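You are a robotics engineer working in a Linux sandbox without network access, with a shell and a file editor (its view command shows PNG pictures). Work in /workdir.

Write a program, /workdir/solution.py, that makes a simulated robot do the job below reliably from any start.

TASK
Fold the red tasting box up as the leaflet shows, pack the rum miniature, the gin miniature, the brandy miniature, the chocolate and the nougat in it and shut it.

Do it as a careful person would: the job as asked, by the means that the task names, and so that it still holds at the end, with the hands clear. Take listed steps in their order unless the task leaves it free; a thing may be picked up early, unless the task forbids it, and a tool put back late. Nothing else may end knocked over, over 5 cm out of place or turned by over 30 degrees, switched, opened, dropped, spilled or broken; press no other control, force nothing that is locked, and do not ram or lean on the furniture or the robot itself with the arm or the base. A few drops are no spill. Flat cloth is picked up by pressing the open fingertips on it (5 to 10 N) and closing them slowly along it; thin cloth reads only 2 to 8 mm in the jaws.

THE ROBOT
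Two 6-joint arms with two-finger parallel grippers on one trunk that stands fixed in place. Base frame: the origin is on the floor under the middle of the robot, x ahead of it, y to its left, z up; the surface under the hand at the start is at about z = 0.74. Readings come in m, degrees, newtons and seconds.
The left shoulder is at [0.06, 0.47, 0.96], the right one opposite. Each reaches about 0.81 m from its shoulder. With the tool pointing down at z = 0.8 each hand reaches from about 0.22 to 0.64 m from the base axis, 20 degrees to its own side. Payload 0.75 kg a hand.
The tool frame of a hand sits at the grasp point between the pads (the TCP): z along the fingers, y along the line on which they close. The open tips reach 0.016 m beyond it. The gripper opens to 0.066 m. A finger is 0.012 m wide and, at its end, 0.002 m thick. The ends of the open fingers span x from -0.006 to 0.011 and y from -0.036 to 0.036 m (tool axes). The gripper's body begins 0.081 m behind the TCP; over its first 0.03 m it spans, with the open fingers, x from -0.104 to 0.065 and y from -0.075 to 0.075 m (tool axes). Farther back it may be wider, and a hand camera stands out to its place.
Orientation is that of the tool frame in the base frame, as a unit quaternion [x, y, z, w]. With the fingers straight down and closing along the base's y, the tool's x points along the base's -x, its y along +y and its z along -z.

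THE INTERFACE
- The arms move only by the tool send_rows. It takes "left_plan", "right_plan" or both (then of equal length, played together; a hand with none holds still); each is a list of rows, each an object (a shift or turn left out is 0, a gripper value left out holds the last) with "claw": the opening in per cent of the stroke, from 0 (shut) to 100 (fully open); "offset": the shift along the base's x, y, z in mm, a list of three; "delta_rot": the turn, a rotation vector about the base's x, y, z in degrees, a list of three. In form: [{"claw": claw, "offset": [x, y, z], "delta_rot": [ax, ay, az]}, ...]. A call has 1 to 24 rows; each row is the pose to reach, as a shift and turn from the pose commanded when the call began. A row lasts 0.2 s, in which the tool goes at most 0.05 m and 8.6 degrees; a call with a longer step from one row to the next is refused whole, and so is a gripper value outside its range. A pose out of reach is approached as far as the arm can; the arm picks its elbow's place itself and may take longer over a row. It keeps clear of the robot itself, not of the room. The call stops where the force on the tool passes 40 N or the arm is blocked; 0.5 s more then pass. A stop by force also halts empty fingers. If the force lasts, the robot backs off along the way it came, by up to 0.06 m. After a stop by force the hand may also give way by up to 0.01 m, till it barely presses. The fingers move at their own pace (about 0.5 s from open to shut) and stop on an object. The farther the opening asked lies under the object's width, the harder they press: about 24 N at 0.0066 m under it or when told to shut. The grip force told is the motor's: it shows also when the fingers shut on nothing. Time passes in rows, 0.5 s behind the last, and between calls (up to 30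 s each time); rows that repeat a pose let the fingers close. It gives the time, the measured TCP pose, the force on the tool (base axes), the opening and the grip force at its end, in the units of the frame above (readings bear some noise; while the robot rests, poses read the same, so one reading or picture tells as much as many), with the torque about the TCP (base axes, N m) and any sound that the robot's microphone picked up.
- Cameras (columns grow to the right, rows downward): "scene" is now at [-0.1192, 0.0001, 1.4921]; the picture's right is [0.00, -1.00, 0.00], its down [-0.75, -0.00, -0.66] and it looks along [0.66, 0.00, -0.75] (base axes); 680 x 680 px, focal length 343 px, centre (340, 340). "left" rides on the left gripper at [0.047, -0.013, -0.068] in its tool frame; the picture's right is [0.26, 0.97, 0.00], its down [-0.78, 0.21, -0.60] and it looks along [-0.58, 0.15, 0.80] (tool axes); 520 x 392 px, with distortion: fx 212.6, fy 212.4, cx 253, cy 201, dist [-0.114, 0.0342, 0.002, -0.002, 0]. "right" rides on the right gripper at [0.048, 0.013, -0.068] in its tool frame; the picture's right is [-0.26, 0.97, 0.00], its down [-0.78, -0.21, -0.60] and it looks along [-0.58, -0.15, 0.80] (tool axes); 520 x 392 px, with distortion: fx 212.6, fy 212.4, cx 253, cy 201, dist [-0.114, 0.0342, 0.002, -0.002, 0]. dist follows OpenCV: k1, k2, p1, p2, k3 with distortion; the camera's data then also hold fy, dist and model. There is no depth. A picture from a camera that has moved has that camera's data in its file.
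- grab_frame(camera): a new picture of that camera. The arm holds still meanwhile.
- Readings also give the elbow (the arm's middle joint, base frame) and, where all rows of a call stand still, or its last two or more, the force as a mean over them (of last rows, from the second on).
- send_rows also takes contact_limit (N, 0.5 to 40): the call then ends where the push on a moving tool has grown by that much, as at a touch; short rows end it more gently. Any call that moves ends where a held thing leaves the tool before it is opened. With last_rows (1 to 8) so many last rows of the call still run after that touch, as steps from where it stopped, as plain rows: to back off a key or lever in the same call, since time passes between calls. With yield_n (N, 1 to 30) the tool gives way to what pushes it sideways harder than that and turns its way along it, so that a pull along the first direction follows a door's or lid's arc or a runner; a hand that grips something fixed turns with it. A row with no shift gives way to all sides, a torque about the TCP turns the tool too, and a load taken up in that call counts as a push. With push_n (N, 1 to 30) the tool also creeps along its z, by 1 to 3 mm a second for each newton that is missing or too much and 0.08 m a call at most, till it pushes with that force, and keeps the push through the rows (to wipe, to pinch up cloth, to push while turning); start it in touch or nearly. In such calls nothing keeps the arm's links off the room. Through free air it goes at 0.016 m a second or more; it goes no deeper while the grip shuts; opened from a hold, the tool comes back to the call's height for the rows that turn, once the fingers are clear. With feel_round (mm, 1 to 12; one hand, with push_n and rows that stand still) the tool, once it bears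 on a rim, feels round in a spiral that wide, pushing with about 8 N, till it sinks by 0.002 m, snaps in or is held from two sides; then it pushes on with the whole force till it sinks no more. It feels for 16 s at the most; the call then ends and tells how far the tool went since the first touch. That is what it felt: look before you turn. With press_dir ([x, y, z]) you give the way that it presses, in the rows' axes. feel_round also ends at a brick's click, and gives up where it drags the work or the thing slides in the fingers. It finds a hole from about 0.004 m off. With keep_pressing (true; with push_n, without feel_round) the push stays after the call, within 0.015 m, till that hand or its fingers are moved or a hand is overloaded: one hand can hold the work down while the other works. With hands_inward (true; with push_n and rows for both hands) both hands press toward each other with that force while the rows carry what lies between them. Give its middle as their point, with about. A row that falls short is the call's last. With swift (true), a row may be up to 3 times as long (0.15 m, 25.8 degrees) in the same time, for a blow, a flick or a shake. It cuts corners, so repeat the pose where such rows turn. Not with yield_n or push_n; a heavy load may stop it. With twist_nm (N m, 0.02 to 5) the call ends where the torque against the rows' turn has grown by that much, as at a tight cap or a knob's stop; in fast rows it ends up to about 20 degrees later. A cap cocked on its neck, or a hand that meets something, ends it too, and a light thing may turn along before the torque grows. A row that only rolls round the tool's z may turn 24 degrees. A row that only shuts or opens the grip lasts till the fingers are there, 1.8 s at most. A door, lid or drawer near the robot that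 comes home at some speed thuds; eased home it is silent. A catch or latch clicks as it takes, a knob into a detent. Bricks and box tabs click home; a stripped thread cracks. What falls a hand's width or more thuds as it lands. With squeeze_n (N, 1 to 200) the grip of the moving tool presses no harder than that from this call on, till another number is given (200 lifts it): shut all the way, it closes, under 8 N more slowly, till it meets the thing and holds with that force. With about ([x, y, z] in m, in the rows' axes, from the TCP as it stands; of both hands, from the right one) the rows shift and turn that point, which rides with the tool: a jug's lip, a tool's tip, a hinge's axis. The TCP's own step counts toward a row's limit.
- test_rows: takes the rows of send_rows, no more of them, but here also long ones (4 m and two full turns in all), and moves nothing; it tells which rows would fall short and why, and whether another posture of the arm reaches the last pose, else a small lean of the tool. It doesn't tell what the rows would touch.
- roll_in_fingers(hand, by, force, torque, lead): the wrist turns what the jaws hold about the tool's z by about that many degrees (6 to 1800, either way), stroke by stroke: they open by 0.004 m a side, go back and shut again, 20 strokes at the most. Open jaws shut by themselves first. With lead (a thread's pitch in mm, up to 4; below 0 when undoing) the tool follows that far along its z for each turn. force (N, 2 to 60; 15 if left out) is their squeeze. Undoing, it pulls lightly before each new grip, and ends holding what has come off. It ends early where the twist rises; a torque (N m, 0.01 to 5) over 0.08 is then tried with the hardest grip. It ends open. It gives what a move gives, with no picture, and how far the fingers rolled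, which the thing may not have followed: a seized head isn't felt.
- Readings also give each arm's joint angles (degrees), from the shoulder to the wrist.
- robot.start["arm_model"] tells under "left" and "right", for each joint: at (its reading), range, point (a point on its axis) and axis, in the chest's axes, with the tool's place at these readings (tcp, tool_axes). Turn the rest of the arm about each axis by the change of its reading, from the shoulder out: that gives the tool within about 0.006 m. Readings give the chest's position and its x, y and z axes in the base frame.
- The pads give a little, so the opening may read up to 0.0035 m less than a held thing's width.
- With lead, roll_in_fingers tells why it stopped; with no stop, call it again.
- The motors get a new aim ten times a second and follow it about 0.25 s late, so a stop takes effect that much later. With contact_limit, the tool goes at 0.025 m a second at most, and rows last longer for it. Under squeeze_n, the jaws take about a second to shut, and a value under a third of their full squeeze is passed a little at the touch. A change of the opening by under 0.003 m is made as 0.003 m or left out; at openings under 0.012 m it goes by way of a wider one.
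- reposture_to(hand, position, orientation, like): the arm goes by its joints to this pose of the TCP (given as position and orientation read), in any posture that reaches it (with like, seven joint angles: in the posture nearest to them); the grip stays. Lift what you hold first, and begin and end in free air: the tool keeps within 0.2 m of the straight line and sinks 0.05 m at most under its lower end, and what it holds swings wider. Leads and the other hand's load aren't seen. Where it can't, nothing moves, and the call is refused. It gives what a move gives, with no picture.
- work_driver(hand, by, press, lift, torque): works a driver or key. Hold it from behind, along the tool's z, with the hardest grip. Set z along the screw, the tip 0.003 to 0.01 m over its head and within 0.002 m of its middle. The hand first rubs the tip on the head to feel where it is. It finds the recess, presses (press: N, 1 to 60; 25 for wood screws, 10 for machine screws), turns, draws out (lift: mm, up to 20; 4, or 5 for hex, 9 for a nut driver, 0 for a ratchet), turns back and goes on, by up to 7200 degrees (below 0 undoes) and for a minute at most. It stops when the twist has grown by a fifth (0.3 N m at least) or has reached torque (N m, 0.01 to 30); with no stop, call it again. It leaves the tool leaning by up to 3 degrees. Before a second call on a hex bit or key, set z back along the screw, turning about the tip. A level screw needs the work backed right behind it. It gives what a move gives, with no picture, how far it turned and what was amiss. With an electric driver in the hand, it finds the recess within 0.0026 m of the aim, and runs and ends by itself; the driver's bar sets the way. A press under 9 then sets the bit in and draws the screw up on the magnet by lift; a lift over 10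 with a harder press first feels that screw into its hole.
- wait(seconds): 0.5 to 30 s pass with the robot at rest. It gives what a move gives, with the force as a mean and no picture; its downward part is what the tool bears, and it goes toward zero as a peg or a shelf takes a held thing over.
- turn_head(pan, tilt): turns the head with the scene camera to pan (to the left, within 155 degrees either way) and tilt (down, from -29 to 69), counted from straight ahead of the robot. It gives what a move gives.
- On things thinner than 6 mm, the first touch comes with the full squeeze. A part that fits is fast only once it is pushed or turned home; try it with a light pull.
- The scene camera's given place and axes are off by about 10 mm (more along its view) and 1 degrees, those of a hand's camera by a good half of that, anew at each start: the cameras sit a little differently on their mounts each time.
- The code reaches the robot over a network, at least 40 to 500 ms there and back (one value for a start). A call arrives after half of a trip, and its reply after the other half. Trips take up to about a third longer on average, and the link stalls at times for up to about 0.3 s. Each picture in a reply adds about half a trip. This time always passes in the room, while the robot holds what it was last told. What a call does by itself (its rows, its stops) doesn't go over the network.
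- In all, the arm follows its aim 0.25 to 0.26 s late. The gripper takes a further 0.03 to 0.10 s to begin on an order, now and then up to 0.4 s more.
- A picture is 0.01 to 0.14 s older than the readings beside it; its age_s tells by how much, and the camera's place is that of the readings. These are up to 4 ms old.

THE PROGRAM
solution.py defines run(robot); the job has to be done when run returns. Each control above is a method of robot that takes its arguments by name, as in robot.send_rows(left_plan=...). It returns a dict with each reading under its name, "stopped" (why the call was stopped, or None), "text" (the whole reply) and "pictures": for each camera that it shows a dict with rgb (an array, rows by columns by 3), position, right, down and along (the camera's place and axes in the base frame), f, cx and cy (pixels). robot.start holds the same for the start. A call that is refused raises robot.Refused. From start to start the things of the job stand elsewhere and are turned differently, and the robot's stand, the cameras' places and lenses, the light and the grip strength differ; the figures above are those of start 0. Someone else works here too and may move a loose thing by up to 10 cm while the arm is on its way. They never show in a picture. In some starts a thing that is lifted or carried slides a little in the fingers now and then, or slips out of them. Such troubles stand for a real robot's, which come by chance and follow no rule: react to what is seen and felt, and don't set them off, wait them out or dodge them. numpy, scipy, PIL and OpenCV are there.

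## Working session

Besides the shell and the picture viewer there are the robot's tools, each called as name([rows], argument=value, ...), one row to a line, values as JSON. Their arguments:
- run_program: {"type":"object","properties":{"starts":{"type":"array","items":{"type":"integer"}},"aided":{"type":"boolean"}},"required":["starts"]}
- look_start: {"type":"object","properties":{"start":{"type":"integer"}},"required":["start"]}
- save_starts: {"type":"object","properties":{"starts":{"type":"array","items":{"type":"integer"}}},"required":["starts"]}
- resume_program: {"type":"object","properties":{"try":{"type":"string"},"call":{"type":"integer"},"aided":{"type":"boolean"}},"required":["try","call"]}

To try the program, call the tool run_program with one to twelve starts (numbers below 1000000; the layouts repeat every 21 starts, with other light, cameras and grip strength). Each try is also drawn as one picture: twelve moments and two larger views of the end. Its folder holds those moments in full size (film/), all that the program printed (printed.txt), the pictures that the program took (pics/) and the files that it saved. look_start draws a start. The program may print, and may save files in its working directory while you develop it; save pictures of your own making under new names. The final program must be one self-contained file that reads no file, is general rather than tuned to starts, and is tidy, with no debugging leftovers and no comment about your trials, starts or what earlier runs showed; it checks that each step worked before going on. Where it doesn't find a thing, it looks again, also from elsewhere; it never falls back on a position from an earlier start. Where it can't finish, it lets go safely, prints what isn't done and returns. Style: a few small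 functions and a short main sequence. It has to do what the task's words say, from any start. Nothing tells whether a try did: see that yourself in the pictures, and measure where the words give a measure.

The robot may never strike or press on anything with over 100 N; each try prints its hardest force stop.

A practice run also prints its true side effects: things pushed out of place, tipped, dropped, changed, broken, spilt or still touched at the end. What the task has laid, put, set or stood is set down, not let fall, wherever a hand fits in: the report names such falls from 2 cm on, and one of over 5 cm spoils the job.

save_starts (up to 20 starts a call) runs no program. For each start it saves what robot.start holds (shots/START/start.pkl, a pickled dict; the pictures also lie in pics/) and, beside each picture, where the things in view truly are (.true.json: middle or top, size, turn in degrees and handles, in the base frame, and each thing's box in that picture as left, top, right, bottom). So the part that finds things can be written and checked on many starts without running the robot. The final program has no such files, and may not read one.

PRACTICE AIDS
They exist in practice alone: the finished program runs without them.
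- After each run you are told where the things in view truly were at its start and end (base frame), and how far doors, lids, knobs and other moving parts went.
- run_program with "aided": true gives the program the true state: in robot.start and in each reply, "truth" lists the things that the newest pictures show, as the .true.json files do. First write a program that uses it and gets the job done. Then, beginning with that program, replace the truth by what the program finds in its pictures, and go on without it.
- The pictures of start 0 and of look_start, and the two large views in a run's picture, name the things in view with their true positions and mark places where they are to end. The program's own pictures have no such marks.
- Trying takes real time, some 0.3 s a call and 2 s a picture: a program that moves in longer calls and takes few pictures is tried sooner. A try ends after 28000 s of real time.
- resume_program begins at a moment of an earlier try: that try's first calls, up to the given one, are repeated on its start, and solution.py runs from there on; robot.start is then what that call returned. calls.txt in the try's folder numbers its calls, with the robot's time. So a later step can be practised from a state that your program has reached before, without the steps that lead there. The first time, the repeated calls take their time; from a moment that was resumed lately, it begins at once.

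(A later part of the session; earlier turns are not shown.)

```bash
cd /workdir && cat src/a_base.py && cat src/c_rig.py
```

```text
"""Folds the red tasting box, packs it and shuts it.

Lengths are in mm, angles in degrees and forces in N; heights count from the table top. The work is laid out for a lid
that lies to the robot's left. Where it lies to the right, readings, pictures and moves pass through a mirror."""
import re
from collections import namedtuple
from contextlib import suppress

import cv2
import numpy as np
from scipy.ndimage import map_coordinates
from scipy.spatial.transform import Rotation

X, Y, UP = np.eye(3)
TABLE_HEIGHT = 740.0


class Failed(Exception):
    """A step can't be finished."""


class Halted(Failed):
    """The robot cut a move short."""


# ------------------------------------------------------------------------------------------------ geometry
def sind(angle):
    return np.sin(np.radians(angle))


def cosd(angle):
    return np.cos(np.radians(angle))


def unit(vector):
    return np.asarray(vector, float) / np.linalg.norm(vector)


def turn(vector):
    """The rotation matrix of a rotation vector."""
    return cv2.Rodrigues(np.radians(vector))[0]


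def rotvec(matrix):
    return np.degrees(Rotation.from_matrix(matrix).as_rotvec())


def wrapped(angle):
    return (angle + 180) % 360 - 180


def near(a, b, mm, degrees):
    """Whether two places (x, y, yaw, ...) are about the same."""
    return np.hypot(a[0] - b[0], a[1] - b[1]) < mm and abs(wrapped(a[2] - b[2])) < degrees


def frame(z, x=None, y=None):
    """Axes with the given z, and x or y as near to the given direction as can be."""
    z = unit(z)
    y = unit(np.cross(z, x) if y is None else y - z * (y @ z))
    return np.column_stack([np.cross(y, z), y, z])


def leaning(toward, angle):
    """Straight down, tipped by angle toward a level direction."""
    return unit(toward) * sind(angle) - UP * cosd(angle)


def lying(x, y, yaw, z=0.0):
    """The pose (origin, axes) of a thing that lies level."""
    return np.array([x, y, z], float), turn(UP * yaw)


def nudged(pose, error):
    return pose[0] + error[:3], Rotation.from_rotvec(np.radians(error[3:])).as_matrix() @ pose[1]


# ------------------------------------------------------------------------------------------------ the arms' build
LIMITS = np.array([[-175, 175], [-104, 70], [25, 178], [-175, 175], [-105, 126], [-175, 175]], float)
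LINKS = np.array([[0, 0, 0], [59.5, 0, 300], [0, 0, 200], [0, 0, 100], [0, 0, 100], [0, 0, 100]])
WRIST_UP = np.array([0, 0, 0, 0, 9999, 0])
OPEN = 66.0
TIP = np.array([4.2, 0, 16])


def shoulder(side):
    return np.array([60, 470 * side, 960 - TABLE_HEIGHT])


def joints(side, place, axes, like=WRIST_UP):
    """Joint angles for a tool pose, in the wrist posture nearest to like; None if the arm is too short."""
    wrist = place - 200 * axes[:, 2] - shoulder(side)
    upper, fore, skew = np.hypot(59.5, 300), 300, np.arctan2(59.5, 300)
    c = (wrist @ wrist - upper ** 2 - fore ** 2) / (2 * upper * fore)
    if abs(c) > 1:
        return None
    bend = np.arccos(c)
    lift = np.arctan2(np.hypot(*wrist[:2]), wrist[2]) - np.arctan2(fore * np.sin(bend), upper + fore * c) - skew
    pan, lift, elbow = np.degrees([np.arctan2(wrist[1], wrist[0]), lift, bend + skew])
    rest = (turn(UP * pan) @ turn(Y * (lift + elbow))).T @ axes
    postures = np.degrees([[-side * np.arctan2(s * rest[1, 2], s * rest[0, 2]), s * np.arccos(np.clip(rest[2, 2], -1, 1)),
                            -side * np.arctan2(s * rest[2, 1], -s * rest[2, 0])] for s in (1, -1)])
    return np.r_[-side * pan, lift, elbow, min(postures, key=lambda v: np.square(v - like[3:]).sum())]


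def chain(side, q):
    """A point on each joint's axis, those axes, and the tool's pose, for joint angles q."""
    place, axes, points, hinges = shoulder(side), np.eye(3), [], []
    for angle, hinge, link in zip(q, (-side * UP, Y, Y, -side * UP, Y, -side * UP), LINKS):
        points.append(place)
        hinges.append(axes @ hinge)
        axes = axes @ turn(hinge * angle)
        place = place + axes @ link
    return np.array(points), np.array(hinges), (place, axes)


def wind_up(side, q, load):
    """Degrees by which the soft joints' aims must lead for the tool to exert load = [force, torque about the TCP]."""
    points, hinges, (place, _) = chain(side, q)
    return ((np.cross(place - points, load[:3]) + load[3:]) * hinges).sum(1) * [0.45, 0.25, 0.22, 0.8, 0.36, 1.5] / 1000


def droop(side, q):
    """Degrees by which each joint sinks under the arm's own weight."""
    points, hinges, (place, axes) = chain(side, q)
    masses = ((1, 0.3 * points[1] + 0.7 * points[2], 0.8), (2, points[3], 0.85), (4, place - 110 * axes[:, 2], 0.85))
    torque = sum((np.cross(at - points, -9.8 * kg * UP) * hinges).sum(1) * (np.arange(6) <= k) for k, at, kg in masses)
    return torque * [0, 0.125, 0.19, 0.6, 0.2, 0] / 1000


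# ------------------------------------------------------------------------------------------------ the things' shapes
BOARD = 3.0
Panel = namedtuple("Panel", "parent crease away outline")


def both_halves(half):
    return half + [(-x, y) for x, y in half[::-1]]


def blank_panels():
    """The flat blank: the origin is the bottom's middle and y runs toward the lid. Outlines go anticlockwise."""
    panels = {
        "bottom": (None, (0, 0), (0, 1), both_halves([(101.5, -76.5), (101.5, 76.5)])),
        "front": ("bottom", (0, -76.5), (0, -1), both_halves([(102.6, -124), (102.6, -76.5)])),
        "rim": ("front", (0, -124), (0, -1), both_halves([(98.5, -131), (99, -124)])),
        "inner": ("rim", (0, -131), (0, -1), both_halves(
            [(38.3, -177.1), (40.3, -180), (71.4, -180), (73.4, -177.1), (95.8, -177.1), (98.5, -131)])),
        "back": ("bottom", (0, 76.5), (0, 1), both_halves([(101, 76.5), (101, 124)])),
        "lid": ("back", (0, 124), (0, 1), both_halves([(97.3, 124), (97.3, 268.3)])),
        "flap": ("lid", (0, 268.3), (0, 1), both_halves([(92.2, 268.3), (80.3, 307.7)])),
    }
    for s, tag in ((-1, "near "), (1, "far ")):
        for name, parent, crease, away, outline in (
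            ("side", "bottom", (101.5, 0), (1, 0), [(101.5, -73.5), (149.3, -73.5), (149.3, 73.5), (101.5, 73.5)]),
            ("front ear", tag + "side", (126, -73.5), (0, -1),
             [(104.8, -132.9), (137.4, -132.9), (147.4, -112.6), (147.4, -73.5), (104.8, -73.5)]),
            ("back ear", tag + "side", (126, 73.5), (0, 1),
             [(104.8, 73.5), (147.4, 73.5), (147.4, 109.1), (137.4, 129.1), (104.8, 129.1)]),
            ("wing", "lid", (97.3, 200), (1, 0), [(97.3, 131.2), (107.6, 134.4), (118.4, 143.8), (127.7, 157.3),
                                                  (136.8, 175.3), (136.8, 245.9), (97.3, 261.4)]),
        ):
            panels[tag + name] = (parent, (s * crease[0], crease[1]), (s * away[0], away[1]),
                                  [(s * x, y) for x, y in outline[::s]])
    return {name: Panel(parent, np.array([*crease, 0.0]), np.array([*away, 0.0]), np.pad(outline, ((0, 0), (0, 1))))
            for name, (parent, crease, away, outline) in panels.items()}


PANELS = blank_panels()
BOX_STATE = ["x", "y", "yaw"] + list(PANELS)[1:]


def panel_poses(box):
    """For a state of the box, each panel's pose, which carries points of the flat blank into the room."""
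    poses = {"bottom": lying(*box[:3], BOARD / 2)}
    for name, angle in zip(BOX_STATE[3:], box[3:]):
        parent, crease, away, _ = PANELS[name]
        origin, axes = poses[parent]
        fold = turn([angle * away[1], -angle * away[0], 0])
        poses[name] = origin + axes @ (crease - fold @ crease), axes @ fold
    return poses


def within(outline, points):
    """Which points lie within a flat outline's convex hull."""
    hull = cv2.convexHull(np.float32(outline[:, :2]))[:, 0]
    sides, to = np.roll(hull, -1, 0) - hull, points[:, None, :2] - hull
    return (sides[:, 0] * to[..., 1] >= sides[:, 1] * to[..., 0]).all(1)


def rim_samples(outline):
    """Points along an outline, the direction it runs in at each, and whether it is a cut edge there."""
    points, runs = [], []
    for a, b in zip(outline, np.roll(outline, -1, 0)):
        n = int(np.linalg.norm(b - a) / 4)
        points += [a + (b - a) * (i + 0.5) / n for i in range(n)]
        runs += [unit(b - a)] * n
    beyond = points + np.cross(runs, UP)
    return np.array(points), np.array(runs), ~np.any([within(p.outline, beyond) for p in PANELS.values()], axis=0)


RIMS = {name: rim_samples(panel.outline) for name, panel in PANELS.items()}


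def prism(half, low, high):
    """The corners of an upright prism that is symmetric about the x axis."""
    return np.array([(x, s * y, z) for x, y in half for s in (1, -1) for z in (low, high)], float)


Item = namedtuple("Item", "colours solids width middle symmetry squeeze")
BOTTLE = [prism([(-46.5, 20.5), (15, 20.5), (28, 8)], 1, 19), prism([(-37.5, 16), (6.5, 16)], 20, 20),
          prism([(29, 7), (46.5, 7)], 5, 15)]
CARTON = [prism([(-42.5, 18), (42.5, 18)], 0, 19)]
ITEMS = {**{f"{drink} miniature": Item((colour, "white", "gold"), BOTTLE, 42, -10, (0,), 200)
            for drink, colour in (("rum", "amber"), ("gin", "blue"), ("brandy", "green"))},
         **{sweet: Item((colour,), CARTON, 36, 0, (0, 180), 6) for sweet, colour in (("chocolate", "black"), ("nougat", "cream"))}}


# ------------------------------------------------------------------------------------------------ moving
# An aim: a true tool pose (in the box's frame unless on_box is false), an opening, and the load the tool is to exert.
Aim = namedtuple("Aim", "place axes opening load on_box", defaults=(None, np.zeros(6), True))
JOINT_FRICTION = np.array([0.2, 0.75, 0.4, 0.08, 0.08, 0.28])
GRIPPER_BODY = np.array([(x, y, -81) for x in (-104, -20, 65) for y in (-75, 0, 75)] + [(65, -30, -55), (65, 30, -55)])
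BASE_PLATE_EDGE, BASE_PLATE_TOP = 190, 93


def tip_aim(point, axes, opening=0.0, finger=0, force=(0, 0, 0), twist=(0, 0, 0)):
    """The aim that puts a fingertip (finger 1 or -1; 0 is midway between them) at a point, pushing with a force."""
    lever = axes @ (TIP + Y * finger * opening / 2)
    return Aim(point - lever, axes, opening, np.r_[force, np.cross(lever, force) + twist])


def placed(aim, pose):
    """An aim given in a thing's frame, in the room."""
    origin, axes = pose
    return Aim(origin + axes @ aim.place, axes @ aim.axes, aim.opening, (aim.load.reshape(2, 3) @ axes.T).ravel(), False)


def shifted(aim, by):
    return aim._replace(place=aim.place + by, load=np.zeros(6))


def opened(aim, opening, rows=3):
    """Rows that stay at an aim while the fingers move."""
    return [aim._replace(opening=opening)] * rows


def in_short_steps(start, rows):
    steps, (place, axes) = [], start
    for to, to_axes, opening in rows:
        spin = rotvec(to_axes @ axes.T)
        n = int(max(np.linalg.norm(to - place) / 47, np.linalg.norm(spin) / 8.2)) + 1
        steps += [(place + t * (to - place), turn(t * spin) @ axes, opening) for t in np.arange(1, n + 1) / n]
        place, axes = to, to_axes
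    return steps


class Arm:
    """One arm: its readings, and moves of its true tool pose that allow for its errors, droop and friction."""

    def __init__(self, rig, name, part):
        self.rig, self.name, self.part = rig, name, part
        self.side = rig.flip * (1 if name == "left" else -1)
        self.read(rig.robot.start)
        self.sent = chain(self.side, self.q - droop(self.side, self.q))[2][0], frame(-UP, x=-X)
        self.aim, self.lead, self.seen_at, self.reset = Aim(*self.told, self.width, on_box=False), np.zeros(6), self.q, False
        pic = picture(rig.robot.start["pictures"][name], rig.flip)
        self.nominal = (pic.pose[0] - self.told[0]) @ self.told[1], self.told[1].T @ pic.pose[1]
        self.mount, self.table = find_mount(pic, self.nominal, self.width), table_colour(pic)

    def read(self, reply):
        mirror = np.array([1, self.rig.flip, 1])
        self.told = (1000 * mirror * reply[self.name + "_position"] - TABLE_HEIGHT * UP,
                     Rotation.from_quat(reply[self.name + "_orientation"]).as_matrix() * np.outer(mirror, mirror))
        self.q = self.exact_angles(self.told, np.delete(reply[self.name + "_joint angles"], 2), 0.3)
        self.width, self.grip = 1000 * reply[self.name + "_grip_width"], reply[self.name + "_grasp_force"]

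    def exact_angles(self, pose, rough, within_degrees):
        q = joints(self.side, *pose, rough)
        return rough if q is None or np.abs(q - rough).max() > within_degrees else q

    def true_pose(self, q, x):
        place, axes = chain(self.side, q + x[self.part][:6])[2]
        return place + x[self.part][6:], axes

    def here(self):
        return Aim(*self.true_pose(self.q, self.rig.x), self.aim.opening, on_box=False)

    def motor_angles(self, aim, like):
        error = self.rig.x[self.part]
        q = joints(self.side, aim.place - error[6:], aim.axes, like + error[:6])
        if q is None:
            raise Failed(f"the {self.name} arm is too short")
        return q - error[:6]

    def room(self, *path):
        """Roughly how many mm a path keeps from the joints' ends and the robot's base plate."""
        aims = [self.rig.in_room(aim) for aim in path]
        try:
            angles = np.unwrap([self.motor_angles(aim, WRIST_UP) for aim in aims], period=360, axis=0)
        except Failed:
            return -200
        margins = []
        for aim, q in zip(aims, angles):
            q = q + wind_up(self.side, q, aim.load) - droop(self.side, q)
            body = aim.place + GRIPPER_BODY @ aim.axes.T
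            plate = np.maximum(body[:, 0] - BASE_PLATE_EDGE, body[:, 2] - BASE_PLATE_TOP).min() - 12
            margins.append(min(plate, 3 * np.minimum(q - LIMITS[:, 0], LIMITS[:, 1] - q).min()) - 0.02 * abs(q[5]))
        return min(margins)

    def rows(self, path, step, swing):
        """Poses to command so that the true tool follows a path."""
        rows, q = [], self.motor_angles(self.aim, self.q)
        for aim in map(self.rig.in_room, path):
            last, aim = self.aim, aim._replace(opening=self.aim.opening) if aim.opening is None else aim
            spin = rotvec(aim.axes @ last.axes.T)
            n = int(max(np.linalg.norm(aim.place - last.place) / step, np.linalg.norm(spin) / swing,
                        np.linalg.norm((aim.load - last.load)[:3]) / 5)) + 1
            for t in np.arange(1, n + 1) / n:
                place, opening, load = ((1 - t) * last[k] + t * aim[k] for k in (0, 2, 3))
                before, q = q, self.motor_angles(Aim(place, turn(t * spin) @ last.axes), q)
                self.lead = np.clip(self.lead + 10 * (q - before), -JOINT_FRICTION, JOINT_FRICTION)
                self.ordered = q + wind_up(self.side, q, load) - droop(self.side, q) + self.lead
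                rows.append((*chain(self.side, self.ordered)[2], opening))
            self.aim = aim
        return rows

    def message(self, rows):
        flip = self.rig.flip
        return [{"offset": ((place - self.sent[0]) * [1, flip, 1]).tolist(),
                 "delta_rot": (rotvec(axes @ self.sent[1].T) * [flip, 1, flip]).tolist(),
                 "claw": float(np.clip(100 * opening / OPEN, 0, 100))} for place, axes, opening in rows]

    def work(self, *path, **options):
        """Follows a path on which the hand may touch something."""
        self.rig.move({self: path}, **options)

    def go(self, *path, **options):
        """Follows a path through free air, and learns from where the arm comes to rest."""
        before = self.q
        if self.rig.move({self: path}, **options):
            gain = 1 if self.reset else np.where(np.abs(self.q - before) > 0.15, 0.5, 0.2)
            self.sent, self.reset = chain(self.side, self.ordered - gain * self.miss())[2], False

    def miss(self):
        return self.motor_angles(self.aim, self.q) - self.q

    def settle(self, aim, within_mm=1.5):
        for _ in range(5):
            self.go(aim, step=6, swing=2)
            gap = np.linalg.norm(self.here().place - self.aim.place)
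            if gap < within_mm:
                return
            self.lead = np.clip(self.lead + 3 * self.miss(), -JOINT_FRICTION, JOINT_FRICTION)
        if gap > 8:
            self.aim = self.here()
            raise Halted(f"the {self.name} hand doesn't get to its place")

    def reachable(self, aim):
        """An aim drawn toward the shoulder as far as the arm needs."""
        inward = 5 * unit((shoulder(self.side) - aim.place) * (X + Y))
        while np.linalg.norm(aim.place - 200 * aim.axes[:, 2] - shoulder(self.side)) > 585:
            aim = shifted(aim, inward)
        return aim

    def travel(self, aim, height=110, **options):
        """Goes to an aim, crossing with the TCP at a height or over it and the wrist turning within its range."""
        aim = self.rig.in_room(aim)
        if np.linalg.norm((aim.place - self.aim.place)[:2]) < 30 and np.linalg.norm(rotvec(aim.axes @ self.aim.axes.T)) < 50:
            return self.go(aim, **options)
        start, end = (self.reachable(shifted(a, UP * max(0, height - a.place[2]))) for a in (self.aim, aim))
        first, last = self.motor_angles(start, self.q), self.motor_angles(end, WRIST_UP)
        way = [self.reachable(end._replace(place=(1 - t) * start.place + t * end.place,
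                                           axes=self.true_pose((1 - t) * first + t * last, self.rig.x)[1]))
               for t in (0.25, 0.5, 0.75, 1)]
        self.go(start, *way, aim, **options)

    def let_go(self, opening=OPEN, rise=60):
        """Eases off, opens the fingers and rises."""
        here = shifted(self.here(), 2 * UP)
        dip = max(0, opening - self.width) / 2 * abs(here.axes[2, 1])
        self.work(here, *opened(shifted(here, dip * UP), opening), step=4)
        self.work(self.reachable(shifted(self.aim, rise * UP)), step=15, squeeze_n=200)

    def step_aside(self, height=110):
        home = np.array([330, 420 * self.side, 260])
        if np.linalg.norm(self.aim.place - home) > 1:
            self.travel(Aim(home, frame(-UP, x=-X), OPEN, on_box=False), height)

    def eye(self, pic):
        """The true pose of this hand's camera for a picture, as a function of the estimate."""
        axes = pic.pose[1] @ self.nominal[1].T
        q = self.exact_angles((pic.pose[0] - axes @ self.nominal[0], axes), self.q, 2)

        def pose(x):
            place, axes = self.true_pose(q, x)
            return place + axes @ self.mount[0], axes @ self.mount[1]
        return pose


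class Rig:
    """The robot, with a running estimate x of the box's state and of the arms' and the scene camera's errors."""

    def __init__(self, robot):
        n = len(BOX_STATE)
        self.robot, self.clicks, self.spots, self.unsure = robot, 0, {}, {}
        self.flip, box = find_blank(robot)
        self.start_over(box)
        self.arms = Arm(self, "left", slice(n, n + 9)), Arm(self, "right", slice(n + 9, n + 18))
        self.left, self.right = self.arms[::self.flip]

    def start_over(self, box):
        arm_doubt = [1.2, 1.2, 1.5, 2.5, 2.5, 3, 5, 5, 4]
        self.x = np.r_[box, np.zeros(24)]
        self.cov = np.diag(np.square(np.r_[30, 30, 4, [0.1] * len(box[3:]), arm_doubt, arm_doubt, [15] * 3, [1.3] * 3]))

    @property
    def box(self):
        return self.x[:len(BOX_STATE)]

    def angle(self, hinge):
        return self.x[BOX_STATE.index(hinge)]

    def in_room(self, aim):
        return placed(aim, lying(*self.box[:3])) if aim.on_box else aim

    def call(self, control, **arguments):
        reply = getattr(self.robot, control)(**arguments)
        self.clicks += "".join(re.findall("heard:.*", reply["text"])).count("click")
        for arm in self.arms if "left_position" in reply else ():
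            arm.read(reply)
        return reply

    def wait(self, seconds):
        self.call("wait", seconds=seconds)

    def move(self, paths, step=30, swing=6, **options):
        """Plays each arm's path; false if a pose was out of reach. Goes on where card only slid through the fingers."""
        plans, reached, slips = {arm: arm.rows(path, step, swing) for arm, path in paths.items()}, True, 0
        while any(plans.values()):
            plans = {arm: in_short_steps(arm.sent, rows) for arm, rows in plans.items()}
            n = max(map(len, plans.values()))
            plans = {arm: rows + rows[-1:] * (n - len(rows)) for arm, rows in plans.items()}
            reply = self.call("send_rows", **{arm.name + "_plan": arm.message(rows[:24]) for arm, rows in plans.items()}, **options)
            if reply["stopped"]:
                done, slips = int(re.search(r"\d+|$", reply["stopped"])[0] or 1) - 1, slips + 1
                plans = {arm: plans[arm][done:] if arm in plans else [(*arm.sent, arm.aim.opening)] for arm in self.arms}
                for arm in self.arms:
                    arm.sent, arm.reset = arm.told, True
                if "held thing" not in reply["stopped"] or slips > 6:
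                    for arm in self.arms:
                        arm.aim = arm.here()._replace(opening=plans[arm][0][2])
                    raise Halted(reply["stopped"])
                continue
            for arm, rows in plans.items():
                arm.sent = rows[:24][-1][:2]
                if f"{arm.name} hand out of reach" in reply["text"] or "push_n" in options:
                    arm.sent, arm.reset, reached = arm.told, True, False
            plans = {arm: rows[24:] for arm, rows in plans.items()}
        return reached

    def look(self, arm=None):
        """A picture from a hand's camera or the scene camera, and that camera's pose as a function of the estimate."""
        camera = arm.name if arm else "scene"
        pic = picture(self.call("grab_frame", camera=camera)["pictures"][camera], self.flip)
        eye = arm.eye(pic) if arm else lambda x: nudged(pic.pose, x[-6:])
        return pic._replace(pose=eye(self.x)), eye

    def forget(self, name, value, doubt):
        i = BOX_STATE.index(name)
        self.cov[i], self.cov[:, i] = 0, 0
        self.x[i], self.cov[i, i] = value, doubt ** 2

    def expect(self, angles, doubt):
        """Notes the angles that some hinges should now have; a large doubt has the next look search for them."""
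        for name, angle in angles.items():
            self.forget(name, angle, min(doubt, 6))
            if doubt > 6:
                self.unsure[name] = doubt

    def fit(self, pic, eye, reaches, arm=None, seen=None):
        """Updates the estimate from the box's edges in a picture, looking for them where the box is seen to be."""
        if arm:
            moved, arm.seen_at = min(1, np.abs(arm.q - arm.seen_at).max() / 15 + 0.1), arm.q
            self.cov[arm.part, arm.part] += moved * np.diag(np.square([0.03] * 3 + [0.12] * 3 + [0.5] * 3))
        field, n = redness(pic.rgb, 7 if arm else 3), len(BOX_STATE)

        def measure(x, at, normal, reach):
            return np.where(visible_edges(pic, x[:n], eye(x), at, normal), find_edges(field, at, normal, reach, 18), np.nan)

        start = self.x if seen is None else np.r_[seen, self.x[n:]]
        self.x, self.cov = fit_edges(pic, lambda x: box_edges(x[:n], eye(x)), measure, self.x, self.cov, reaches, start)

    def follow(self, arm=None, slack=120):
        """Finds the box anew with the scene camera and, if an arm is given, with its camera too."""
        views = [self.look(), *([self.look(arm)] if arm else [])]
        box, share = match_box(views[0][0], self.box, slack, np.arange(-slack // 4, slack // 4 + 1, 1.5))
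        if share < 0.15 and slack > 40:
            raise Failed("the box is out of sight")
        for name, value, doubt in zip(BOX_STATE, box if share > 0.15 else self.box, slack / np.array([2.5, 2.5, 12])):
            self.forget(name, value, doubt)
        self.fit(*views[0], (5, 3, 2))
        while self.unsure:
            name, doubt = self.unsure.popitem()
            self.forget(name, match_hinge([pic for pic, _ in views], self.box, name, doubt), 6)
        if arm:
            self.fit(*views[1], (12, 7, 4, 2.5, 2), arm)


def find_blank(robot):
    """Whether to mirror (-1) or not (1), and the flat blank's state."""
    data, middle = robot.start["pictures"]["scene"], np.r_[400, np.zeros(len(BOX_STATE) - 1)]
    for pan in (0, 25, -25, 0):
        box, share = match_box(picture(data, 1), middle, 300, range(0, 360, 4))
        if share > 0.5:
            flip = 1 if cosd(box[2]) > 0 else -1
            box[1:3] = flip * box[1], wrapped(box[2] if flip > 0 else 180 - box[2])
            return flip, box
        robot.turn_head(pan=pan, tilt=55)
        data = robot.grab_frame(camera="scene")["pictures"]["scene"]
    raise Failed("the flat box isn't to be seen")


def calibrate(rig):
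    """Learns the arms' and cameras' errors by looking at the flat blank from several sides."""
    rig.start_over(rig.box)
    for arm in rig.arms:
        arm.step_aside()
    rig.follow()
    for arm in rig.arms:
        out = arm.side * Y
        views = ((400, 200, 220, frame(-UP, x=out)), (330, 110, 150, frame(-UP, x=-X)),
                 (380, 120, 120, frame(leaning(-out, 35), x=-X)), (450, 140, 120, frame(-UP, x=X + out)),
                 (370, 80, 130, frame(leaning(-X, 25), x=out)), (370, 60, 110, frame(-UP, x=-out - X / 2)))
        for k, (x, y, z, axes) in enumerate(views):
            arm.travel(Aim(x * X + y * out + z * UP, axes, OPEN, on_box=False))
            if k == 0:
                rig.follow()
            (pic, eye), expected = rig.look(arm), rig.box
            seen, _ = match_box(pic, expected, 24 if k else 140, range(-12, 13, 2))
            rig.fit(pic, eye, (30, 22, 14, 8, 4, 2.5, 2)[min(k, 2):], arm, None if k else seen)
        arm.step_aside()
        if not near(seen, expected, 12, 5):
            raise Failed(f"the {arm.name} hand's views of the blank don't agree")
```

```bash
cd /workdir && cat src/b_see.py && cat src/dev.py && cat recal.py
```

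```text
# ------------------------------------------------------------------------------------------------ seeing
Picture = namedtuple("Picture", "rgb pose focus centre dist close")


def picture(data, flip):
    """A camera's data in this program's units, mirrored if flip is -1."""
    mirror, (k1, k2, p1, p2) = np.array([1, flip, 1]), data.get("dist", np.zeros(4))[:4]
    rgb = np.float32(data["rgb"][:, ::flip])
    place = 1000 * mirror * data["position"] - TABLE_HEIGHT * UP
    centre = np.array([data["cx"] if flip > 0 else rgb.shape[1] - data["cx"], data["cy"]]) - 0.5
    return Picture(rgb, (place, frame(mirror * data["along"], y=mirror * data["down"])),
                   np.array([data["f"], data.get("fy", data["f"])]), centre, (k1, k2, p1, flip * p2), "dist" in data)


def project(pic, points):
    """Pixels of points given in the camera's frame; NaN outside its cone."""
    x, y = points[:, :2].T / np.where(points[:, 2] > 5, points[:, 2], np.nan)
    k1, k2, p1, p2 = pic.dist
    r2 = x * x + y * y
    gain = np.where(r2 < 4, 1 + k1 * r2 + k2 * r2 * r2, np.nan)
    return np.column_stack([x * gain + 2 * p1 * x * y + p2 * (r2 + 2 * x * x),
                            y * gain + p1 * (r2 + 2 * y * y) + 2 * p2 * x * y]) * pic.focus + pic.centre


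def sample(image, pixels, fill=np.nan):
    at = np.nan_to_num(pixels, nan=-9)
    return map_coordinates(image, [at[..., 1], at[..., 0]], order=1, cval=fill, output=np.float32)


def find_edges(field, at, normal, reach, least):
    """Along each normal, how far off the field falls most steeply (NaN where it doesn't)."""
    steps = np.arange(-reach - 1.5, reach + 1.6, 0.5)
    profile = sample(field, at[:, None] + normal[:, None] * steps[:, None])
    fall, steps = np.nan_to_num(profile[:, :-4] - profile[:, 4:], nan=-999), steps[3:-3]
    before, here, after = fall[:, :-2], fall[:, 1:-1], fall[:, 2:]
    peak = (here >= np.maximum(before, after)) & (np.minimum(before, after) > -999) & (here > least)
    best = np.arange(len(at)), (peak * here * np.exp(-0.5 * (steps / reach) ** 2)).argmax(1)
    fine = 0.25 * (before - after)[best] / np.minimum((before - 2 * here + after)[best], -1e-6)
    return np.where(peak[best], steps[best[1]] + fine, np.nan)


def fit_edges(pic, model, measure, mean, cov, reaches, start):
    """Robustly updates an estimate (mean, cov) so that a model's edges lie on those of a picture.

    model(x) gives edge points and tangents in the camera's frame; measure(x, pixels, normals, reach) tells how far
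    along its normal each edge really lies."""
    x, prior = np.array(start, float), np.linalg.inv(cov)
    probes = np.diag(np.sqrt(np.diag(cov)) * 1e-3)
    for reach in reaches:
        points, tangents = model(x)
        at = project(pic, points)
        along = project(pic, points + 0.1 * tangents) - at
        normal = along[:, ::-1] * [-1, 1] / np.linalg.norm(along, axis=1)[:, None]
        offset = measure(x, at, normal, reach)
        ok = np.isfinite(offset)
        slopes = np.nan_to_num([((project(pic, model(x + e)[0][ok]) - at[ok]) * normal[ok]).sum(1) / e.sum() for e in probes])
        step = np.zeros(len(x))
        for scale in reach * np.array([0.6, 0.4, 0.25, 0.25]):
            weighted = slopes * (1 + ((offset[ok] - step @ slopes) / scale) ** 2) ** -2 / (2 * scale) ** 2
            info = prior + weighted @ slopes.T
            step = np.linalg.solve(info, weighted @ offset[ok] + prior @ (mean - x))
        x = x + step
    return x, np.linalg.inv(info)


def find_mount(pic, nominal, opening):
    """Where a hand's camera really sits in the tool frame, from the outlines of the open fingers."""
    points, tangents = [], []
    for s in (1, -1):
        for a, b, n in (((15.28, 15.09, -14), (9.11, 2.37, 16), 20), ((9.11, 0, 16), (-0.57, 0, 16.05), 4),
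                        ((-0.57, 0, 16.05), (-18.57, 4.95, -34), 25)):
            a, b = ((end + Y * opening / 2) * [1, s, 1] for end in (a, b))
            points += [a + (b - a) * (i + 0.8) / (n + 0.6) for i in range(n)]
            tangents += [s * unit(b - a)] * n
    darkness = -60 * np.log(pic.rgb.max(2) + 30)

    def model(x):
        place, axes = nudged(nominal, x)
        return (points - place) @ axes, tangents @ axes

    error, _ = fit_edges(pic, model, lambda x, at, normal, reach: find_edges(darkness, at, normal, reach, 9), np.zeros(6),
                         np.diag(np.square([4, 4, 6, 0.3, 0.3, 0.3])), (30, 24, 16, 9, 5, 3, 2), np.zeros(6))
    return nudged(nominal, error)


def redness(rgb, grain):
    """How red each pixel is; NaN on and beside black parts over grain pixels wide, which hide what lies behind."""
    red = rgb @ np.float32([1, -1.5, 0.5])
    exposure = np.percentile(np.r_[0, rgb[red > 0.4 * rgb[..., 0] + 20, 0]], 75)
    black = np.uint8((rgb.max(2) < max(85, 0.55 * exposure)) & (red < 0.25 * rgb[..., 0] + 4))
    kernel = np.ones((grain, grain))
    return np.where(cv2.dilate(cv2.morphologyEx(black, cv2.MORPH_OPEN, kernel), kernel), np.nan, red)


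def box_edges(box, eye, face=1):
    """Points and tangents along the rims of the panels' faces toward a camera (face -1: away), in its frame."""
    points, tangents = [], []
    for name, (origin, axes) in panel_poses(box).items():
        toward = np.sign((eye[0] - origin) @ axes[:, 2])
        points.append((RIMS[name][0] + face * toward * BOARD / 2 * UP) @ axes.T + origin)
        tangents.append(toward * RIMS[name][1] @ axes.T)
    return (np.vstack(points) - eye[0]) @ eye[1], np.vstack(tangents) @ eye[1]


def visible_edges(pic, box, eye, at, normal):
    """Which rim points show as an end of the red: those on the silhouette, and unhidden ones beside a cut face."""
    mask = np.zeros(pic.rgb.shape[:2], np.uint8)
    for rim in np.split(at, np.cumsum([len(r[0]) for r in RIMS.values()])[:-1]):
        rim = rim[np.isfinite(rim[:, 0])]
        if len(rim) > 2:
            cv2.fillPoly(mask, [np.int32(np.round(16 * rim))], 1, shift=4)
    on_outline = sample(cv2.morphologyEx(mask, cv2.MORPH_CLOSE, np.ones((3, 3))), at + 2.5 * normal, 1) < 0.5
    band = ((project(pic, box_edges(box, eye, -1)[0]) - at) * normal).sum(1)
    by_cut = np.concatenate([r[2] for r in RIMS.values()]) & (band > 2.5)
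    rays = box_edges(box, eye)[0] @ eye[1].T
    for name, (origin, axes) in panel_poses(box).items():
        start, local = (eye[0] - origin) @ axes, rays @ axes
        share = -start[2] / (local[:, 2] + 1e-9)
        by_cut &= ~((0 < share) & (share < 0.97) & within(PANELS[name].outline, start + share[:, None] * local))
    return on_outline | by_cut


class Plan:
    """A picture redrawn as if seen from straight above, on the level of the point middle."""

    def __init__(self, pic, middle, half, cell):
        self.eye, self.cell, self.corner = pic.pose[0], cell, middle - half * (X + Y)
        n = 2 * int(half / cell) + 1
        self.points = self.corner + cell * np.moveaxis(np.mgrid[:n, :n, :1], 0, -1)[:, :, 0]
        at = project(pic, (self.points.reshape(-1, 3) - self.eye) @ pic.pose[1]).reshape(n, n, 2)
        self.rgb = np.dstack([sample(pic.rgb[..., k], at, 0) for k in range(3)])

    def draw(self, solids):
        """The cells that convex solids cover, as the camera sees them."""
        mask = np.zeros(self.rgb.shape[:2], np.float32)
        for corners in solids:
            rays = corners - self.eye
            cells = (self.eye + rays * (self.corner[2] - self.eye[2]) / np.minimum(rays[:, 2:], -1) - self.corner) / self.cell
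            cv2.fillConvexPoly(mask, cv2.convexHull(np.int32(16 * cells[:, 1::-1])), 1, shift=4)
        return mask

    def match(self, evidence, stencils, slack):
        """The score, index and shift of the stencil that fits the evidence best within slack of where it is drawn."""
        k = int(slack / self.cell)
        scores = np.array([cv2.matchTemplate(evidence, s[k:-k, k:-k], cv2.TM_CCORR) for s in stencils])
        index, *cell = np.unravel_index(scores.argmax(), scores.shape)
        return scores.max(), index, self.cell * (np.array(cell) - k)

    def red(self):
        """1 where the box's red shows, -1 where it doesn't, 0 where that can't be told."""
        share = redness(self.rgb, 3) / (self.rgb[..., 0] + 1)
        return np.float32(np.nan_to_num(np.clip(8 * (share - 0.4), -1, 1)))


def box_solids(box):
    return [PANELS[name].outline @ axes.T + origin for name, (origin, axes) in panel_poses(box).items()]


def match_box(pic, box, slack, yaws):
    """The box's state with the place and yaw at which it covers the red best, and the share that red bears out."""
    plan = Plan(pic, np.r_[box[:2], 0], 340 + slack, 4)
    states = [np.r_[box[:2], box[2] + yaw, box[3:]] for yaw in yaws]
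    stencils = [plan.draw(box_solids(state)) for state in states]
    score, index, shift = plan.match(plan.red(), stencils, slack)
    return np.r_[box[:2] + shift, states[index][2:]], score / stencils[index].sum()


def match_hinge(pics, box, name, doubt):
    """The angle of a hinge at which the box covers the red in some pictures best."""
    index, angles = BOX_STATE.index(name), np.arange(0, 120, 3)
    origin, axes = panel_poses(box)[name]
    scores = -20 * np.square((angles - box[index]) / doubt)
    for pic in pics:
        plan = Plan(pic, (origin + axes @ PANELS[name].crease) * (X + Y), 200, 2)
        red = plan.red()
        scores += [(plan.draw(box_solids(np.r_[box[:index], a, box[index + 1:]])) * red).sum() for a in angles]
    return angles[scores.argmax()]


# Logarithms of each colour's red, green and blue over the table's.
COLOURS = {"table": (-0.15, -0.15, -0.15), "red": (0.13, -0.75, -0.83), "amber": (-0.2, -0.8, -1.38), "gold": (0.05, -0.15, -0.75),
           "blue": (-0.84, -0.4, -0.08), "green": (-0.93, -0.6, -1.14), "black": (-1.17, -1.25, -1.37),
           "white": (0.55, 0.55, 0.52), "cream": (0.37, 0.3, 0.1)}


def table_colour(pic):
    rgb = Plan(pic, 430 * X, 400, 6).rgb[45:90].reshape(-1, 3)
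    return np.median(rgb[rgb.min(1) > np.maximum(0.72 * rgb.max(1), 70)], axis=0)


def colour_shares(rgb, table, names):
    """How much each pixel belongs to each of the named colours."""
    r, g, b = np.moveaxis(np.log((rgb[:, :, None] + 1) / np.minimum(table * np.exp(list(COLOURS.values())), 256)), 3, 0)
    gaps = ((r - g) / 0.12) ** 2 + ((b - g) / 0.12) ** 2 + (g / 0.25) ** 2
    weights = np.exp(0.5 * (gaps.min(2, keepdims=True) - gaps))
    shares = weights / weights.sum(2, keepdims=True) * rgb.any(2, keepdims=True)
    return np.float32(shares[..., [list(COLOURS).index(name) for name in names]])


def edge_directions(image, faint):
    """The cosine and sine of twice each edge's direction, fading out for steps under faint."""
    down, right = (np.atleast_3d(cv2.Sobel(image, -1, *order)) / 4 for order in ((0, 1), (1, 0)))
    parts = np.dstack([(down * down - right * right).sum(2), 2 * (down * right).sum(2)])
    return parts / ((down * down + right * right).sum(2, keepdims=True) + faint ** 2)


def item_stencil(plan, item, spot):
    """Weights that reward each part's colour within that part, punish it in a band around it, and reward its outline."""
    origin, axes = lying(*spot)
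    parts = [plan.draw([solid @ axes.T + origin]) for solid in item.solids]
    outline = edge_directions(cv2.GaussianBlur(np.dstack(parts), (0, 0), 0.7), 0.5)
    bands = [cv2.dilate(part, np.ones((2 * int(7 / plan.cell) + 1,) * 2)) - part for part in parts]
    parts[0] = np.maximum(parts[0] - sum(parts[1:]), 0)
    weights = np.float32([0.6, 0.25, 0.15] if len(parts) > 1 else [1])
    areas = np.dstack([part / (part.sum() + 1) - band / (band.sum() + 1) for part, band in zip(parts, bands)]) * weights
    return np.dstack([areas, outline / (np.linalg.norm(outline, axis=2).sum() + 1)])


def match_item(pic, table, item, spot, slack, yaws, cell, jaws=None):
    """Where near spot = (x, y, yaw, z) an item lies, and how well it shows there.

    With jaws = (pose, opening) the picture is a close one: edges count too, and black only between the fingers."""
    plan = Plan(pic, np.array([*spot[:2], spot[3] + 15]), slack + 75, cell)
    colours = colour_shares(plan.rgb, table, item.colours)
    edges = edge_directions(np.log(plan.rgb + 15), 0.25) * cv2.erode(np.float32(plan.rgb.any(2)), np.ones((5, 5)))[..., None]
    if jaws and "black" in item.colours:
        (place, axes), opening = jaws
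        colours[np.abs((plan.points - place) @ axes[:, 1]) > opening / 2] = 0
    stencils = [item_stencil(plan, item, spot + [0, 0, yaw, 0]) for yaw in yaws]
    score, index, shift = plan.match(np.dstack([colours, edges * (2 if jaws else 0)]), stencils, slack)
    return spot + [*shift, yaws[index], 0], score


def table_only(pic, table):
    """A picture in which all that lies beyond the table's edges is as black as the robot."""
    r, g, b = np.moveaxis(np.log((cv2.blur(pic.rgb, (3, 3)) + 1) / table), 2, 0)
    top = np.uint8((np.hypot(r - g, b - g) < 0.08) & (np.abs(g) < 0.4) | (r - g > 0.6))
    _, labels = cv2.connectedComponents(cv2.morphologyEx(top, cv2.MORPH_OPEN, np.ones((5, 5))))
    areas = np.r_[0, np.bincount(labels.ravel())[1:]]
    mask = cv2.fillConvexPoly(np.zeros_like(top), cv2.convexHull(cv2.findNonZero(np.uint8(areas[labels] >= areas.max() / 6))), 1)
    return pic._replace(rgb=np.where(mask[..., None], pic.rgb, 0.28 * table))


def search_item(pic, item):
    """An item's best place on the table, and how sure that is (1 is enough); black is less sure, for the robot is black."""
    table = table_colour(pic)
    pic, found = table_only(pic, table), []
    for y in (-460, 0, 460):
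        spot, _ = match_item(pic, table, item, np.array([460.0, y, 0, 0]), 260, range(0, 360, 15), 3)
        found.append(match_item(pic, table, item, spot, 15, range(0, 360, 5), 1.5))
    spot, score = max(found, key=lambda match: match[1])
    return spot, score / (0.62 if "black" in item.colours else 0.35)


# ================= DEV ONLY
import pickle, sys, glob, os, time, traceback
np.set_printoptions(precision=1, suppress=True, linewidth=220)
TN = {"left side":"near side","right side":"far side","left front ear":"near front ear","right front ear":"far front ear","left back ear":"near back ear","right back ear":"far back ear","front wall":"front","wall top":"rim","inner wall":"inner","back wall":"back","lid":"lid","lid flap":"flap","left lid wing":"near wing","right lid wing":"far wing"}
SHORT = {n: "".join(w[0] for w in n.split()) if " " in n else n[:2] for n in BOX_STATE[3:]}
class D: T = [0, 0]; n = 0; truth = {}; fresh = set(); log = []; shots = 0; f = None; resume = None; stop_after = None; rig = None; t0 = time.time()
def note(*a):
    if D.f is None: D.f = open("trace.txt", "w")
    print(*a, file=D.f, flush=True)
def absorb(rig, reply):
    if "truth" not in reply: return
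    D.fresh = set()
    for t in reply["truth"]:
        n = t["name"].replace("red tasting ", "").replace("box ", ""); n = TN.get(n, n)
        if rig.flip < 0 and n in SHORT: n = n.replace("near", "N").replace("far", "near").replace("N", "far")
        D.truth[n] = t; D.fresh.add(n)
def true_spot(rig, n):
    t = D.truth.get(n)
    if not t: return np.full(4, np.nan)
    yaw = t["yaw"] + (90 if "mini" in n else 0)
    if rig.flip < 0: yaw = 180 - yaw if n == "box" else -yaw
    return np.array([t["centre"][0]*1000, t["centre"][1]*1000*rig.flip, wrapped(yaw), t["centre"][2]*1000 - 740])
def true_angles():
    return " ".join(f"{SHORT[n]}{t['now']:.0f}" for n in SHORT if n in D.fresh for t in [D.truth[n]] if abs(t["now"]) > 0.5)
def callers():
    f, out = sys._getframe(2), []
    while f:
        n = f.f_code.co_name
        if n not in ("move", "_call", "<genexpr>", "<listcomp>", "run", "_run", "look", "_look", "_follow", "<module>", "<lambda>", "_sight", "go_on") and f.f_globals is globals(): out.append(n)
        f = f.f_back
    return "<".join(out[:3])
_call0 = Rig.call
def _call(self, control, **k):
    t = time.time(); reply = _call0(self, control, **k); D.T[control == 'grab_frame'] += time.time() - t; D.n += 1; absorb(self, reply)
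    if control == "grab_frame": return reply
    o, R = lying(*self.box[:3]); s = ""
    for arm in self.arms:
        if arm.name + "_plan" in k or (control == "wait" and np.any(arm.aim.load)):
            h = arm.here(); F = np.array(reply[arm.name + "_wrist_force"]) * [1, self.flip, 1]
            s += f" {'LR'[arm is self.right]}{np.round((h.place + h.axes @ TIP - o) @ R).astype(int)} e{np.round((h.place - arm.aim.place) @ R).astype(int)} F{np.round(F @ R).astype(int)} w{arm.width:.1f} g{arm.grip:.0f}"
    odd = [l[:130] for l in reply["text"].split("\n") if "out of reach" in l or "heard" in l or "stopped in" in l]
    b = true_spot(self, "box")
    note(D.n, callers(), re.sub(r"\[ +", "[", re.sub(" +", " ", s)), "|", true_angles(), f"| {b[0]:.0f} {b[1]:.0f} {b[2]:.0f}", D.truth.get("box", {}).get("tilt") or "", *(["!!"] + odd if odd else []))
    D.log.append((D.n, callers(), {k_: v for k_, v in reply.items() if k_ != "pictures"}, self.x.copy(), {a.name: (tuple(a.aim), a.sent) for a in self.arms}))
    return reply
Rig.call = _call
_fit0 = Rig.fit
def _fit(self, pic, eye, reaches, arm=None, seen=None):
    _fit0(self, pic, eye, reaches, arm, seen)
    e = eye(self.x); pts, tan = box_edges(self.box, e); u = project(pic, pts); al = project(pic, pts + 0.1*tan) - u
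    nrm = al[:, ::-1] * [-1, 1] / np.linalg.norm(al, axis=1)[:, None]; vis = visible_edges(pic, self.box, e, u, nrm)
    off = np.where(vis, find_edges(redness(pic.rgb, 7 if arm else 3), u, nrm, 4, 18), np.nan); ok = np.abs(off) < 1
    im = np.ascontiguousarray(np.uint8(pic.rgb[:, :, ::-1]))
    if not arm:
        c = np.clip(np.nanmean(u, 0).astype(int), 135, 540); im = cv2.resize(im[c[1]-98:c[1]+98, c[0]-130:c[0]+130], None, fx=2, fy=2, interpolation=cv2.INTER_CUBIC); u = (u - c + [130.5, 98.5])*2 - 0.5
    for a, o, v in zip(u, ok, vis):
        if v and np.isfinite(a[0]) and abs(a).max() < 2000: cv2.circle(im, tuple((a*16).astype(int).tolist()), 10, (0,255,0) if o else (255,128,0), -1, cv2.LINE_AA, 4)
    cv2.imwrite(f"{D.n:04d}_{'LR'[arm is self.right] if arm else 's'}.jpg", im if not arm else im[::-1, ::-1])
    b = true_spot(self, "box")
    errs = " ".join(f"{SHORT[n]}{self.angle(n):.0f}" + (f"/{D.truth[n]['now']:.0f}" if n in D.fresh else "") for n in SHORT if abs(self.angle(n)) > 1 or n in D.fresh and abs(D.truth[n]["now"]) > 1)
    note(D.n, "FIT", "LR"[arm is self.right] if arm else "s", f"{ok.sum()}/{np.isfinite(off).sum()}", "box", self.box[:3], "err", self.box[:3] - b[:3], errs, self.x[arm.part] if arm else self.x[-6:])
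Rig.fit = _fit
_sight0 = sight
def sight(rig, arm, name, spot):
    try: s = _sight0(rig, arm, name, spot)
    except Failed: note(D.n, "SIGHT none", name, spot, "true", true_spot(rig, name)); raise
    note(D.n, "SIGHT", name, s, "moved", s[:3] - spot[:3], "err", (s - true_spot(rig, name))[:3], f"score {D.score:.2f} tilt", D.truth.get(name, {}).get("tilt"))
    return s
_mi = match_item
def match_item(*a):
    r = _mi(*a); D.score = r[1]; return r
_survey0 = survey
def survey(rig, names):
    _survey0(rig, names)
    note(D.n, "SURVEY", *[f"{n[:4]} {rig.spots[n][:3]} err {(rig.spots[n] - true_spot(rig, n))[:2]}" for n in names])
_Fi = Failed.__init__
def _fi(self, *a):
    _Fi(self, *a)
    if "too short" not in str(a) or "room" not in callers(): note(D.n, "FAILED", callers(), *a)
Failed.__init__ = _fi
D.faults = []
def inject(name, nth=1):
    """raise Halted after the nth return of a function"""
    f, count = globals()[name], [0]
    def g(*a, **k):
        r = f(*a, **k); count[0] += 1
        if count[0] == nth: raise Halted("INJECTED after " + name)
        return r
    globals()[name] = g
def weak(nth):
    f, count = press_tabs, [0]
    def g(rig, arm, presser, newtons):
        count[0] += 1
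        if count[0] <= nth: raise Halted("INJECTED no press")
        return f(rig, arm, presser, newtons)
    globals()["press_tabs"] = g
def checkpoint(rig, k):
    arms = [{n: tuple(v) if n == "aim" else v for n, v in a.__dict__.items() if n != "rig"} for a in rig.arms]
    pickle.dump(({n: v for n, v in rig.__dict__.items() if n not in ("robot", "arms", "left", "right")}, arms, D.n, D.truth), open(f"ck{k}.pkl", "wb"))
def restore(robot, path):
    d, arms, D.n, D.truth = pickle.load(open(path, "rb")); rig = Rig.__new__(Rig); rig.__dict__.update(d); rig.robot = robot; rig.arms = []
    for a in arms:
        arm = Arm.__new__(Arm); arm.__dict__.update(a); arm.rig = rig; arm.aim = Aim(*arm.aim); rig.arms.append(arm)
    rig.left, rig.right = rig.arms[::rig.flip]
    return rig
def _run(robot):
    k0, marks = 0, []
    if D.resume:
        here = np.array(robot.start["left_position"] + robot.start["right_position"]); k0 = D.resume[1]
        def gap(p):
            d, arms = pickle.load(open(p, "rb"))[:2]
            return np.abs(np.concatenate([(a["told"][0]*[1, d["flip"], 1] + [0, 0, 740])/1000 for a in arms]) - here).sum()
        rig = restore(robot, min([p for r in D.resume[0] for p in glob.glob(f"/workdir/runs/{r:03d}_*/ck{k0}.pkl")], key=gap))
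    else: rig = Rig(robot)
    absorb(rig, robot.start)
    if D.faults:
        fault = D.faults[int(1e4 * abs(robot.start["left_position"][0] + robot.start["right_position"][1] * 3)) % len(D.faults)]; print(fault); exec(fault)
    try:
        for k, (job, step) in list(enumerate(STEPS))[k0:]:
            checkpoint(rig, k); note("=====", k, job, "call", D.n, "flip", rig.flip); marks.append(f"{k}@{D.n}")
            if D.stop_after is not None and k > D.stop_after: break
            attempt(rig, step)
        else: print("DONE")
    except (Failed, robot.Refused) as e: print("FAILED", job, D.n, str(e)[:110]); note("ENDED", e)
    except Exception: print(traceback.format_exc()[-600:])
    print(*marks, true_angles(), f"real {time.time() - D.t0:.0f}s (moves {D.T[0]:.0f} pics {D.T[1]:.0f})")
    pickle.dump(D.log, open("log.pkl", "wb"))
run = _run
"""offline replay of calibrate on recorded runs"""
import os,sys,json
exec(open('/workdir/x4.py').read().replace("if __name__=='__main__':\n  run","if 0:\n  run"))
from pic_at import grabs
from multiprocessing import Pool
class Mock:
    def __init__(s,run):
        s.G=sorted(grabs(run).items()); s.L=[(n,r) for n,_,r,_,_ in pickle.load(open(run+'/log.pkl','rb'))]
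    def send_rows(s,**k): return dict([r for n,r in s.L if n<s.G[0][0]][-1])
    def grab_frame(s,camera):
        n,p=s.G.pop(0); assert camera in p,(camera,p); return {'text':'','pictures':{camera:load(p)}}
def one(run):
    global note
    run=os.path.abspath(run); out=[]; rig=restore(Mock(run),run+'/ck0.pkl'); os.makedirs(f'/tmp/rc{os.getpid()}',exist_ok=True); os.chdir(f'/tmp/rc{os.getpid()}')
    def note(*a):
        if len(a)>1 and a[1]=='FIT': out.append(a)
    m0=match_box; sh=[]
    def mb(pic,box,*a):
        r=m0(pic,box,*a)
        if pic.close: sh.append(int(np.hypot(*(r[0]-box)[:2])))
        return r
    globals()['match_box']=mb
    try: calibrate(rig); e=''
    except Failed as x: e=str(x)
    globals()['match_box']=m0; os.chdir('/workdir')
    return run.split('/')[-1]+' '+' '.join(a[2]+a[3] for a in out if a[2]!='s')+f' {out[-1][7]} {sh} {e}'.replace(', ',',')
print(*Pool(2).map(one,[r for r in sorted(glob.glob('runs/08[023]_*')) if not r.startswith(('runs/082_start7','runs/082_start32','runs/082_start14','runs/082_start16'))]),sep='\n')
```

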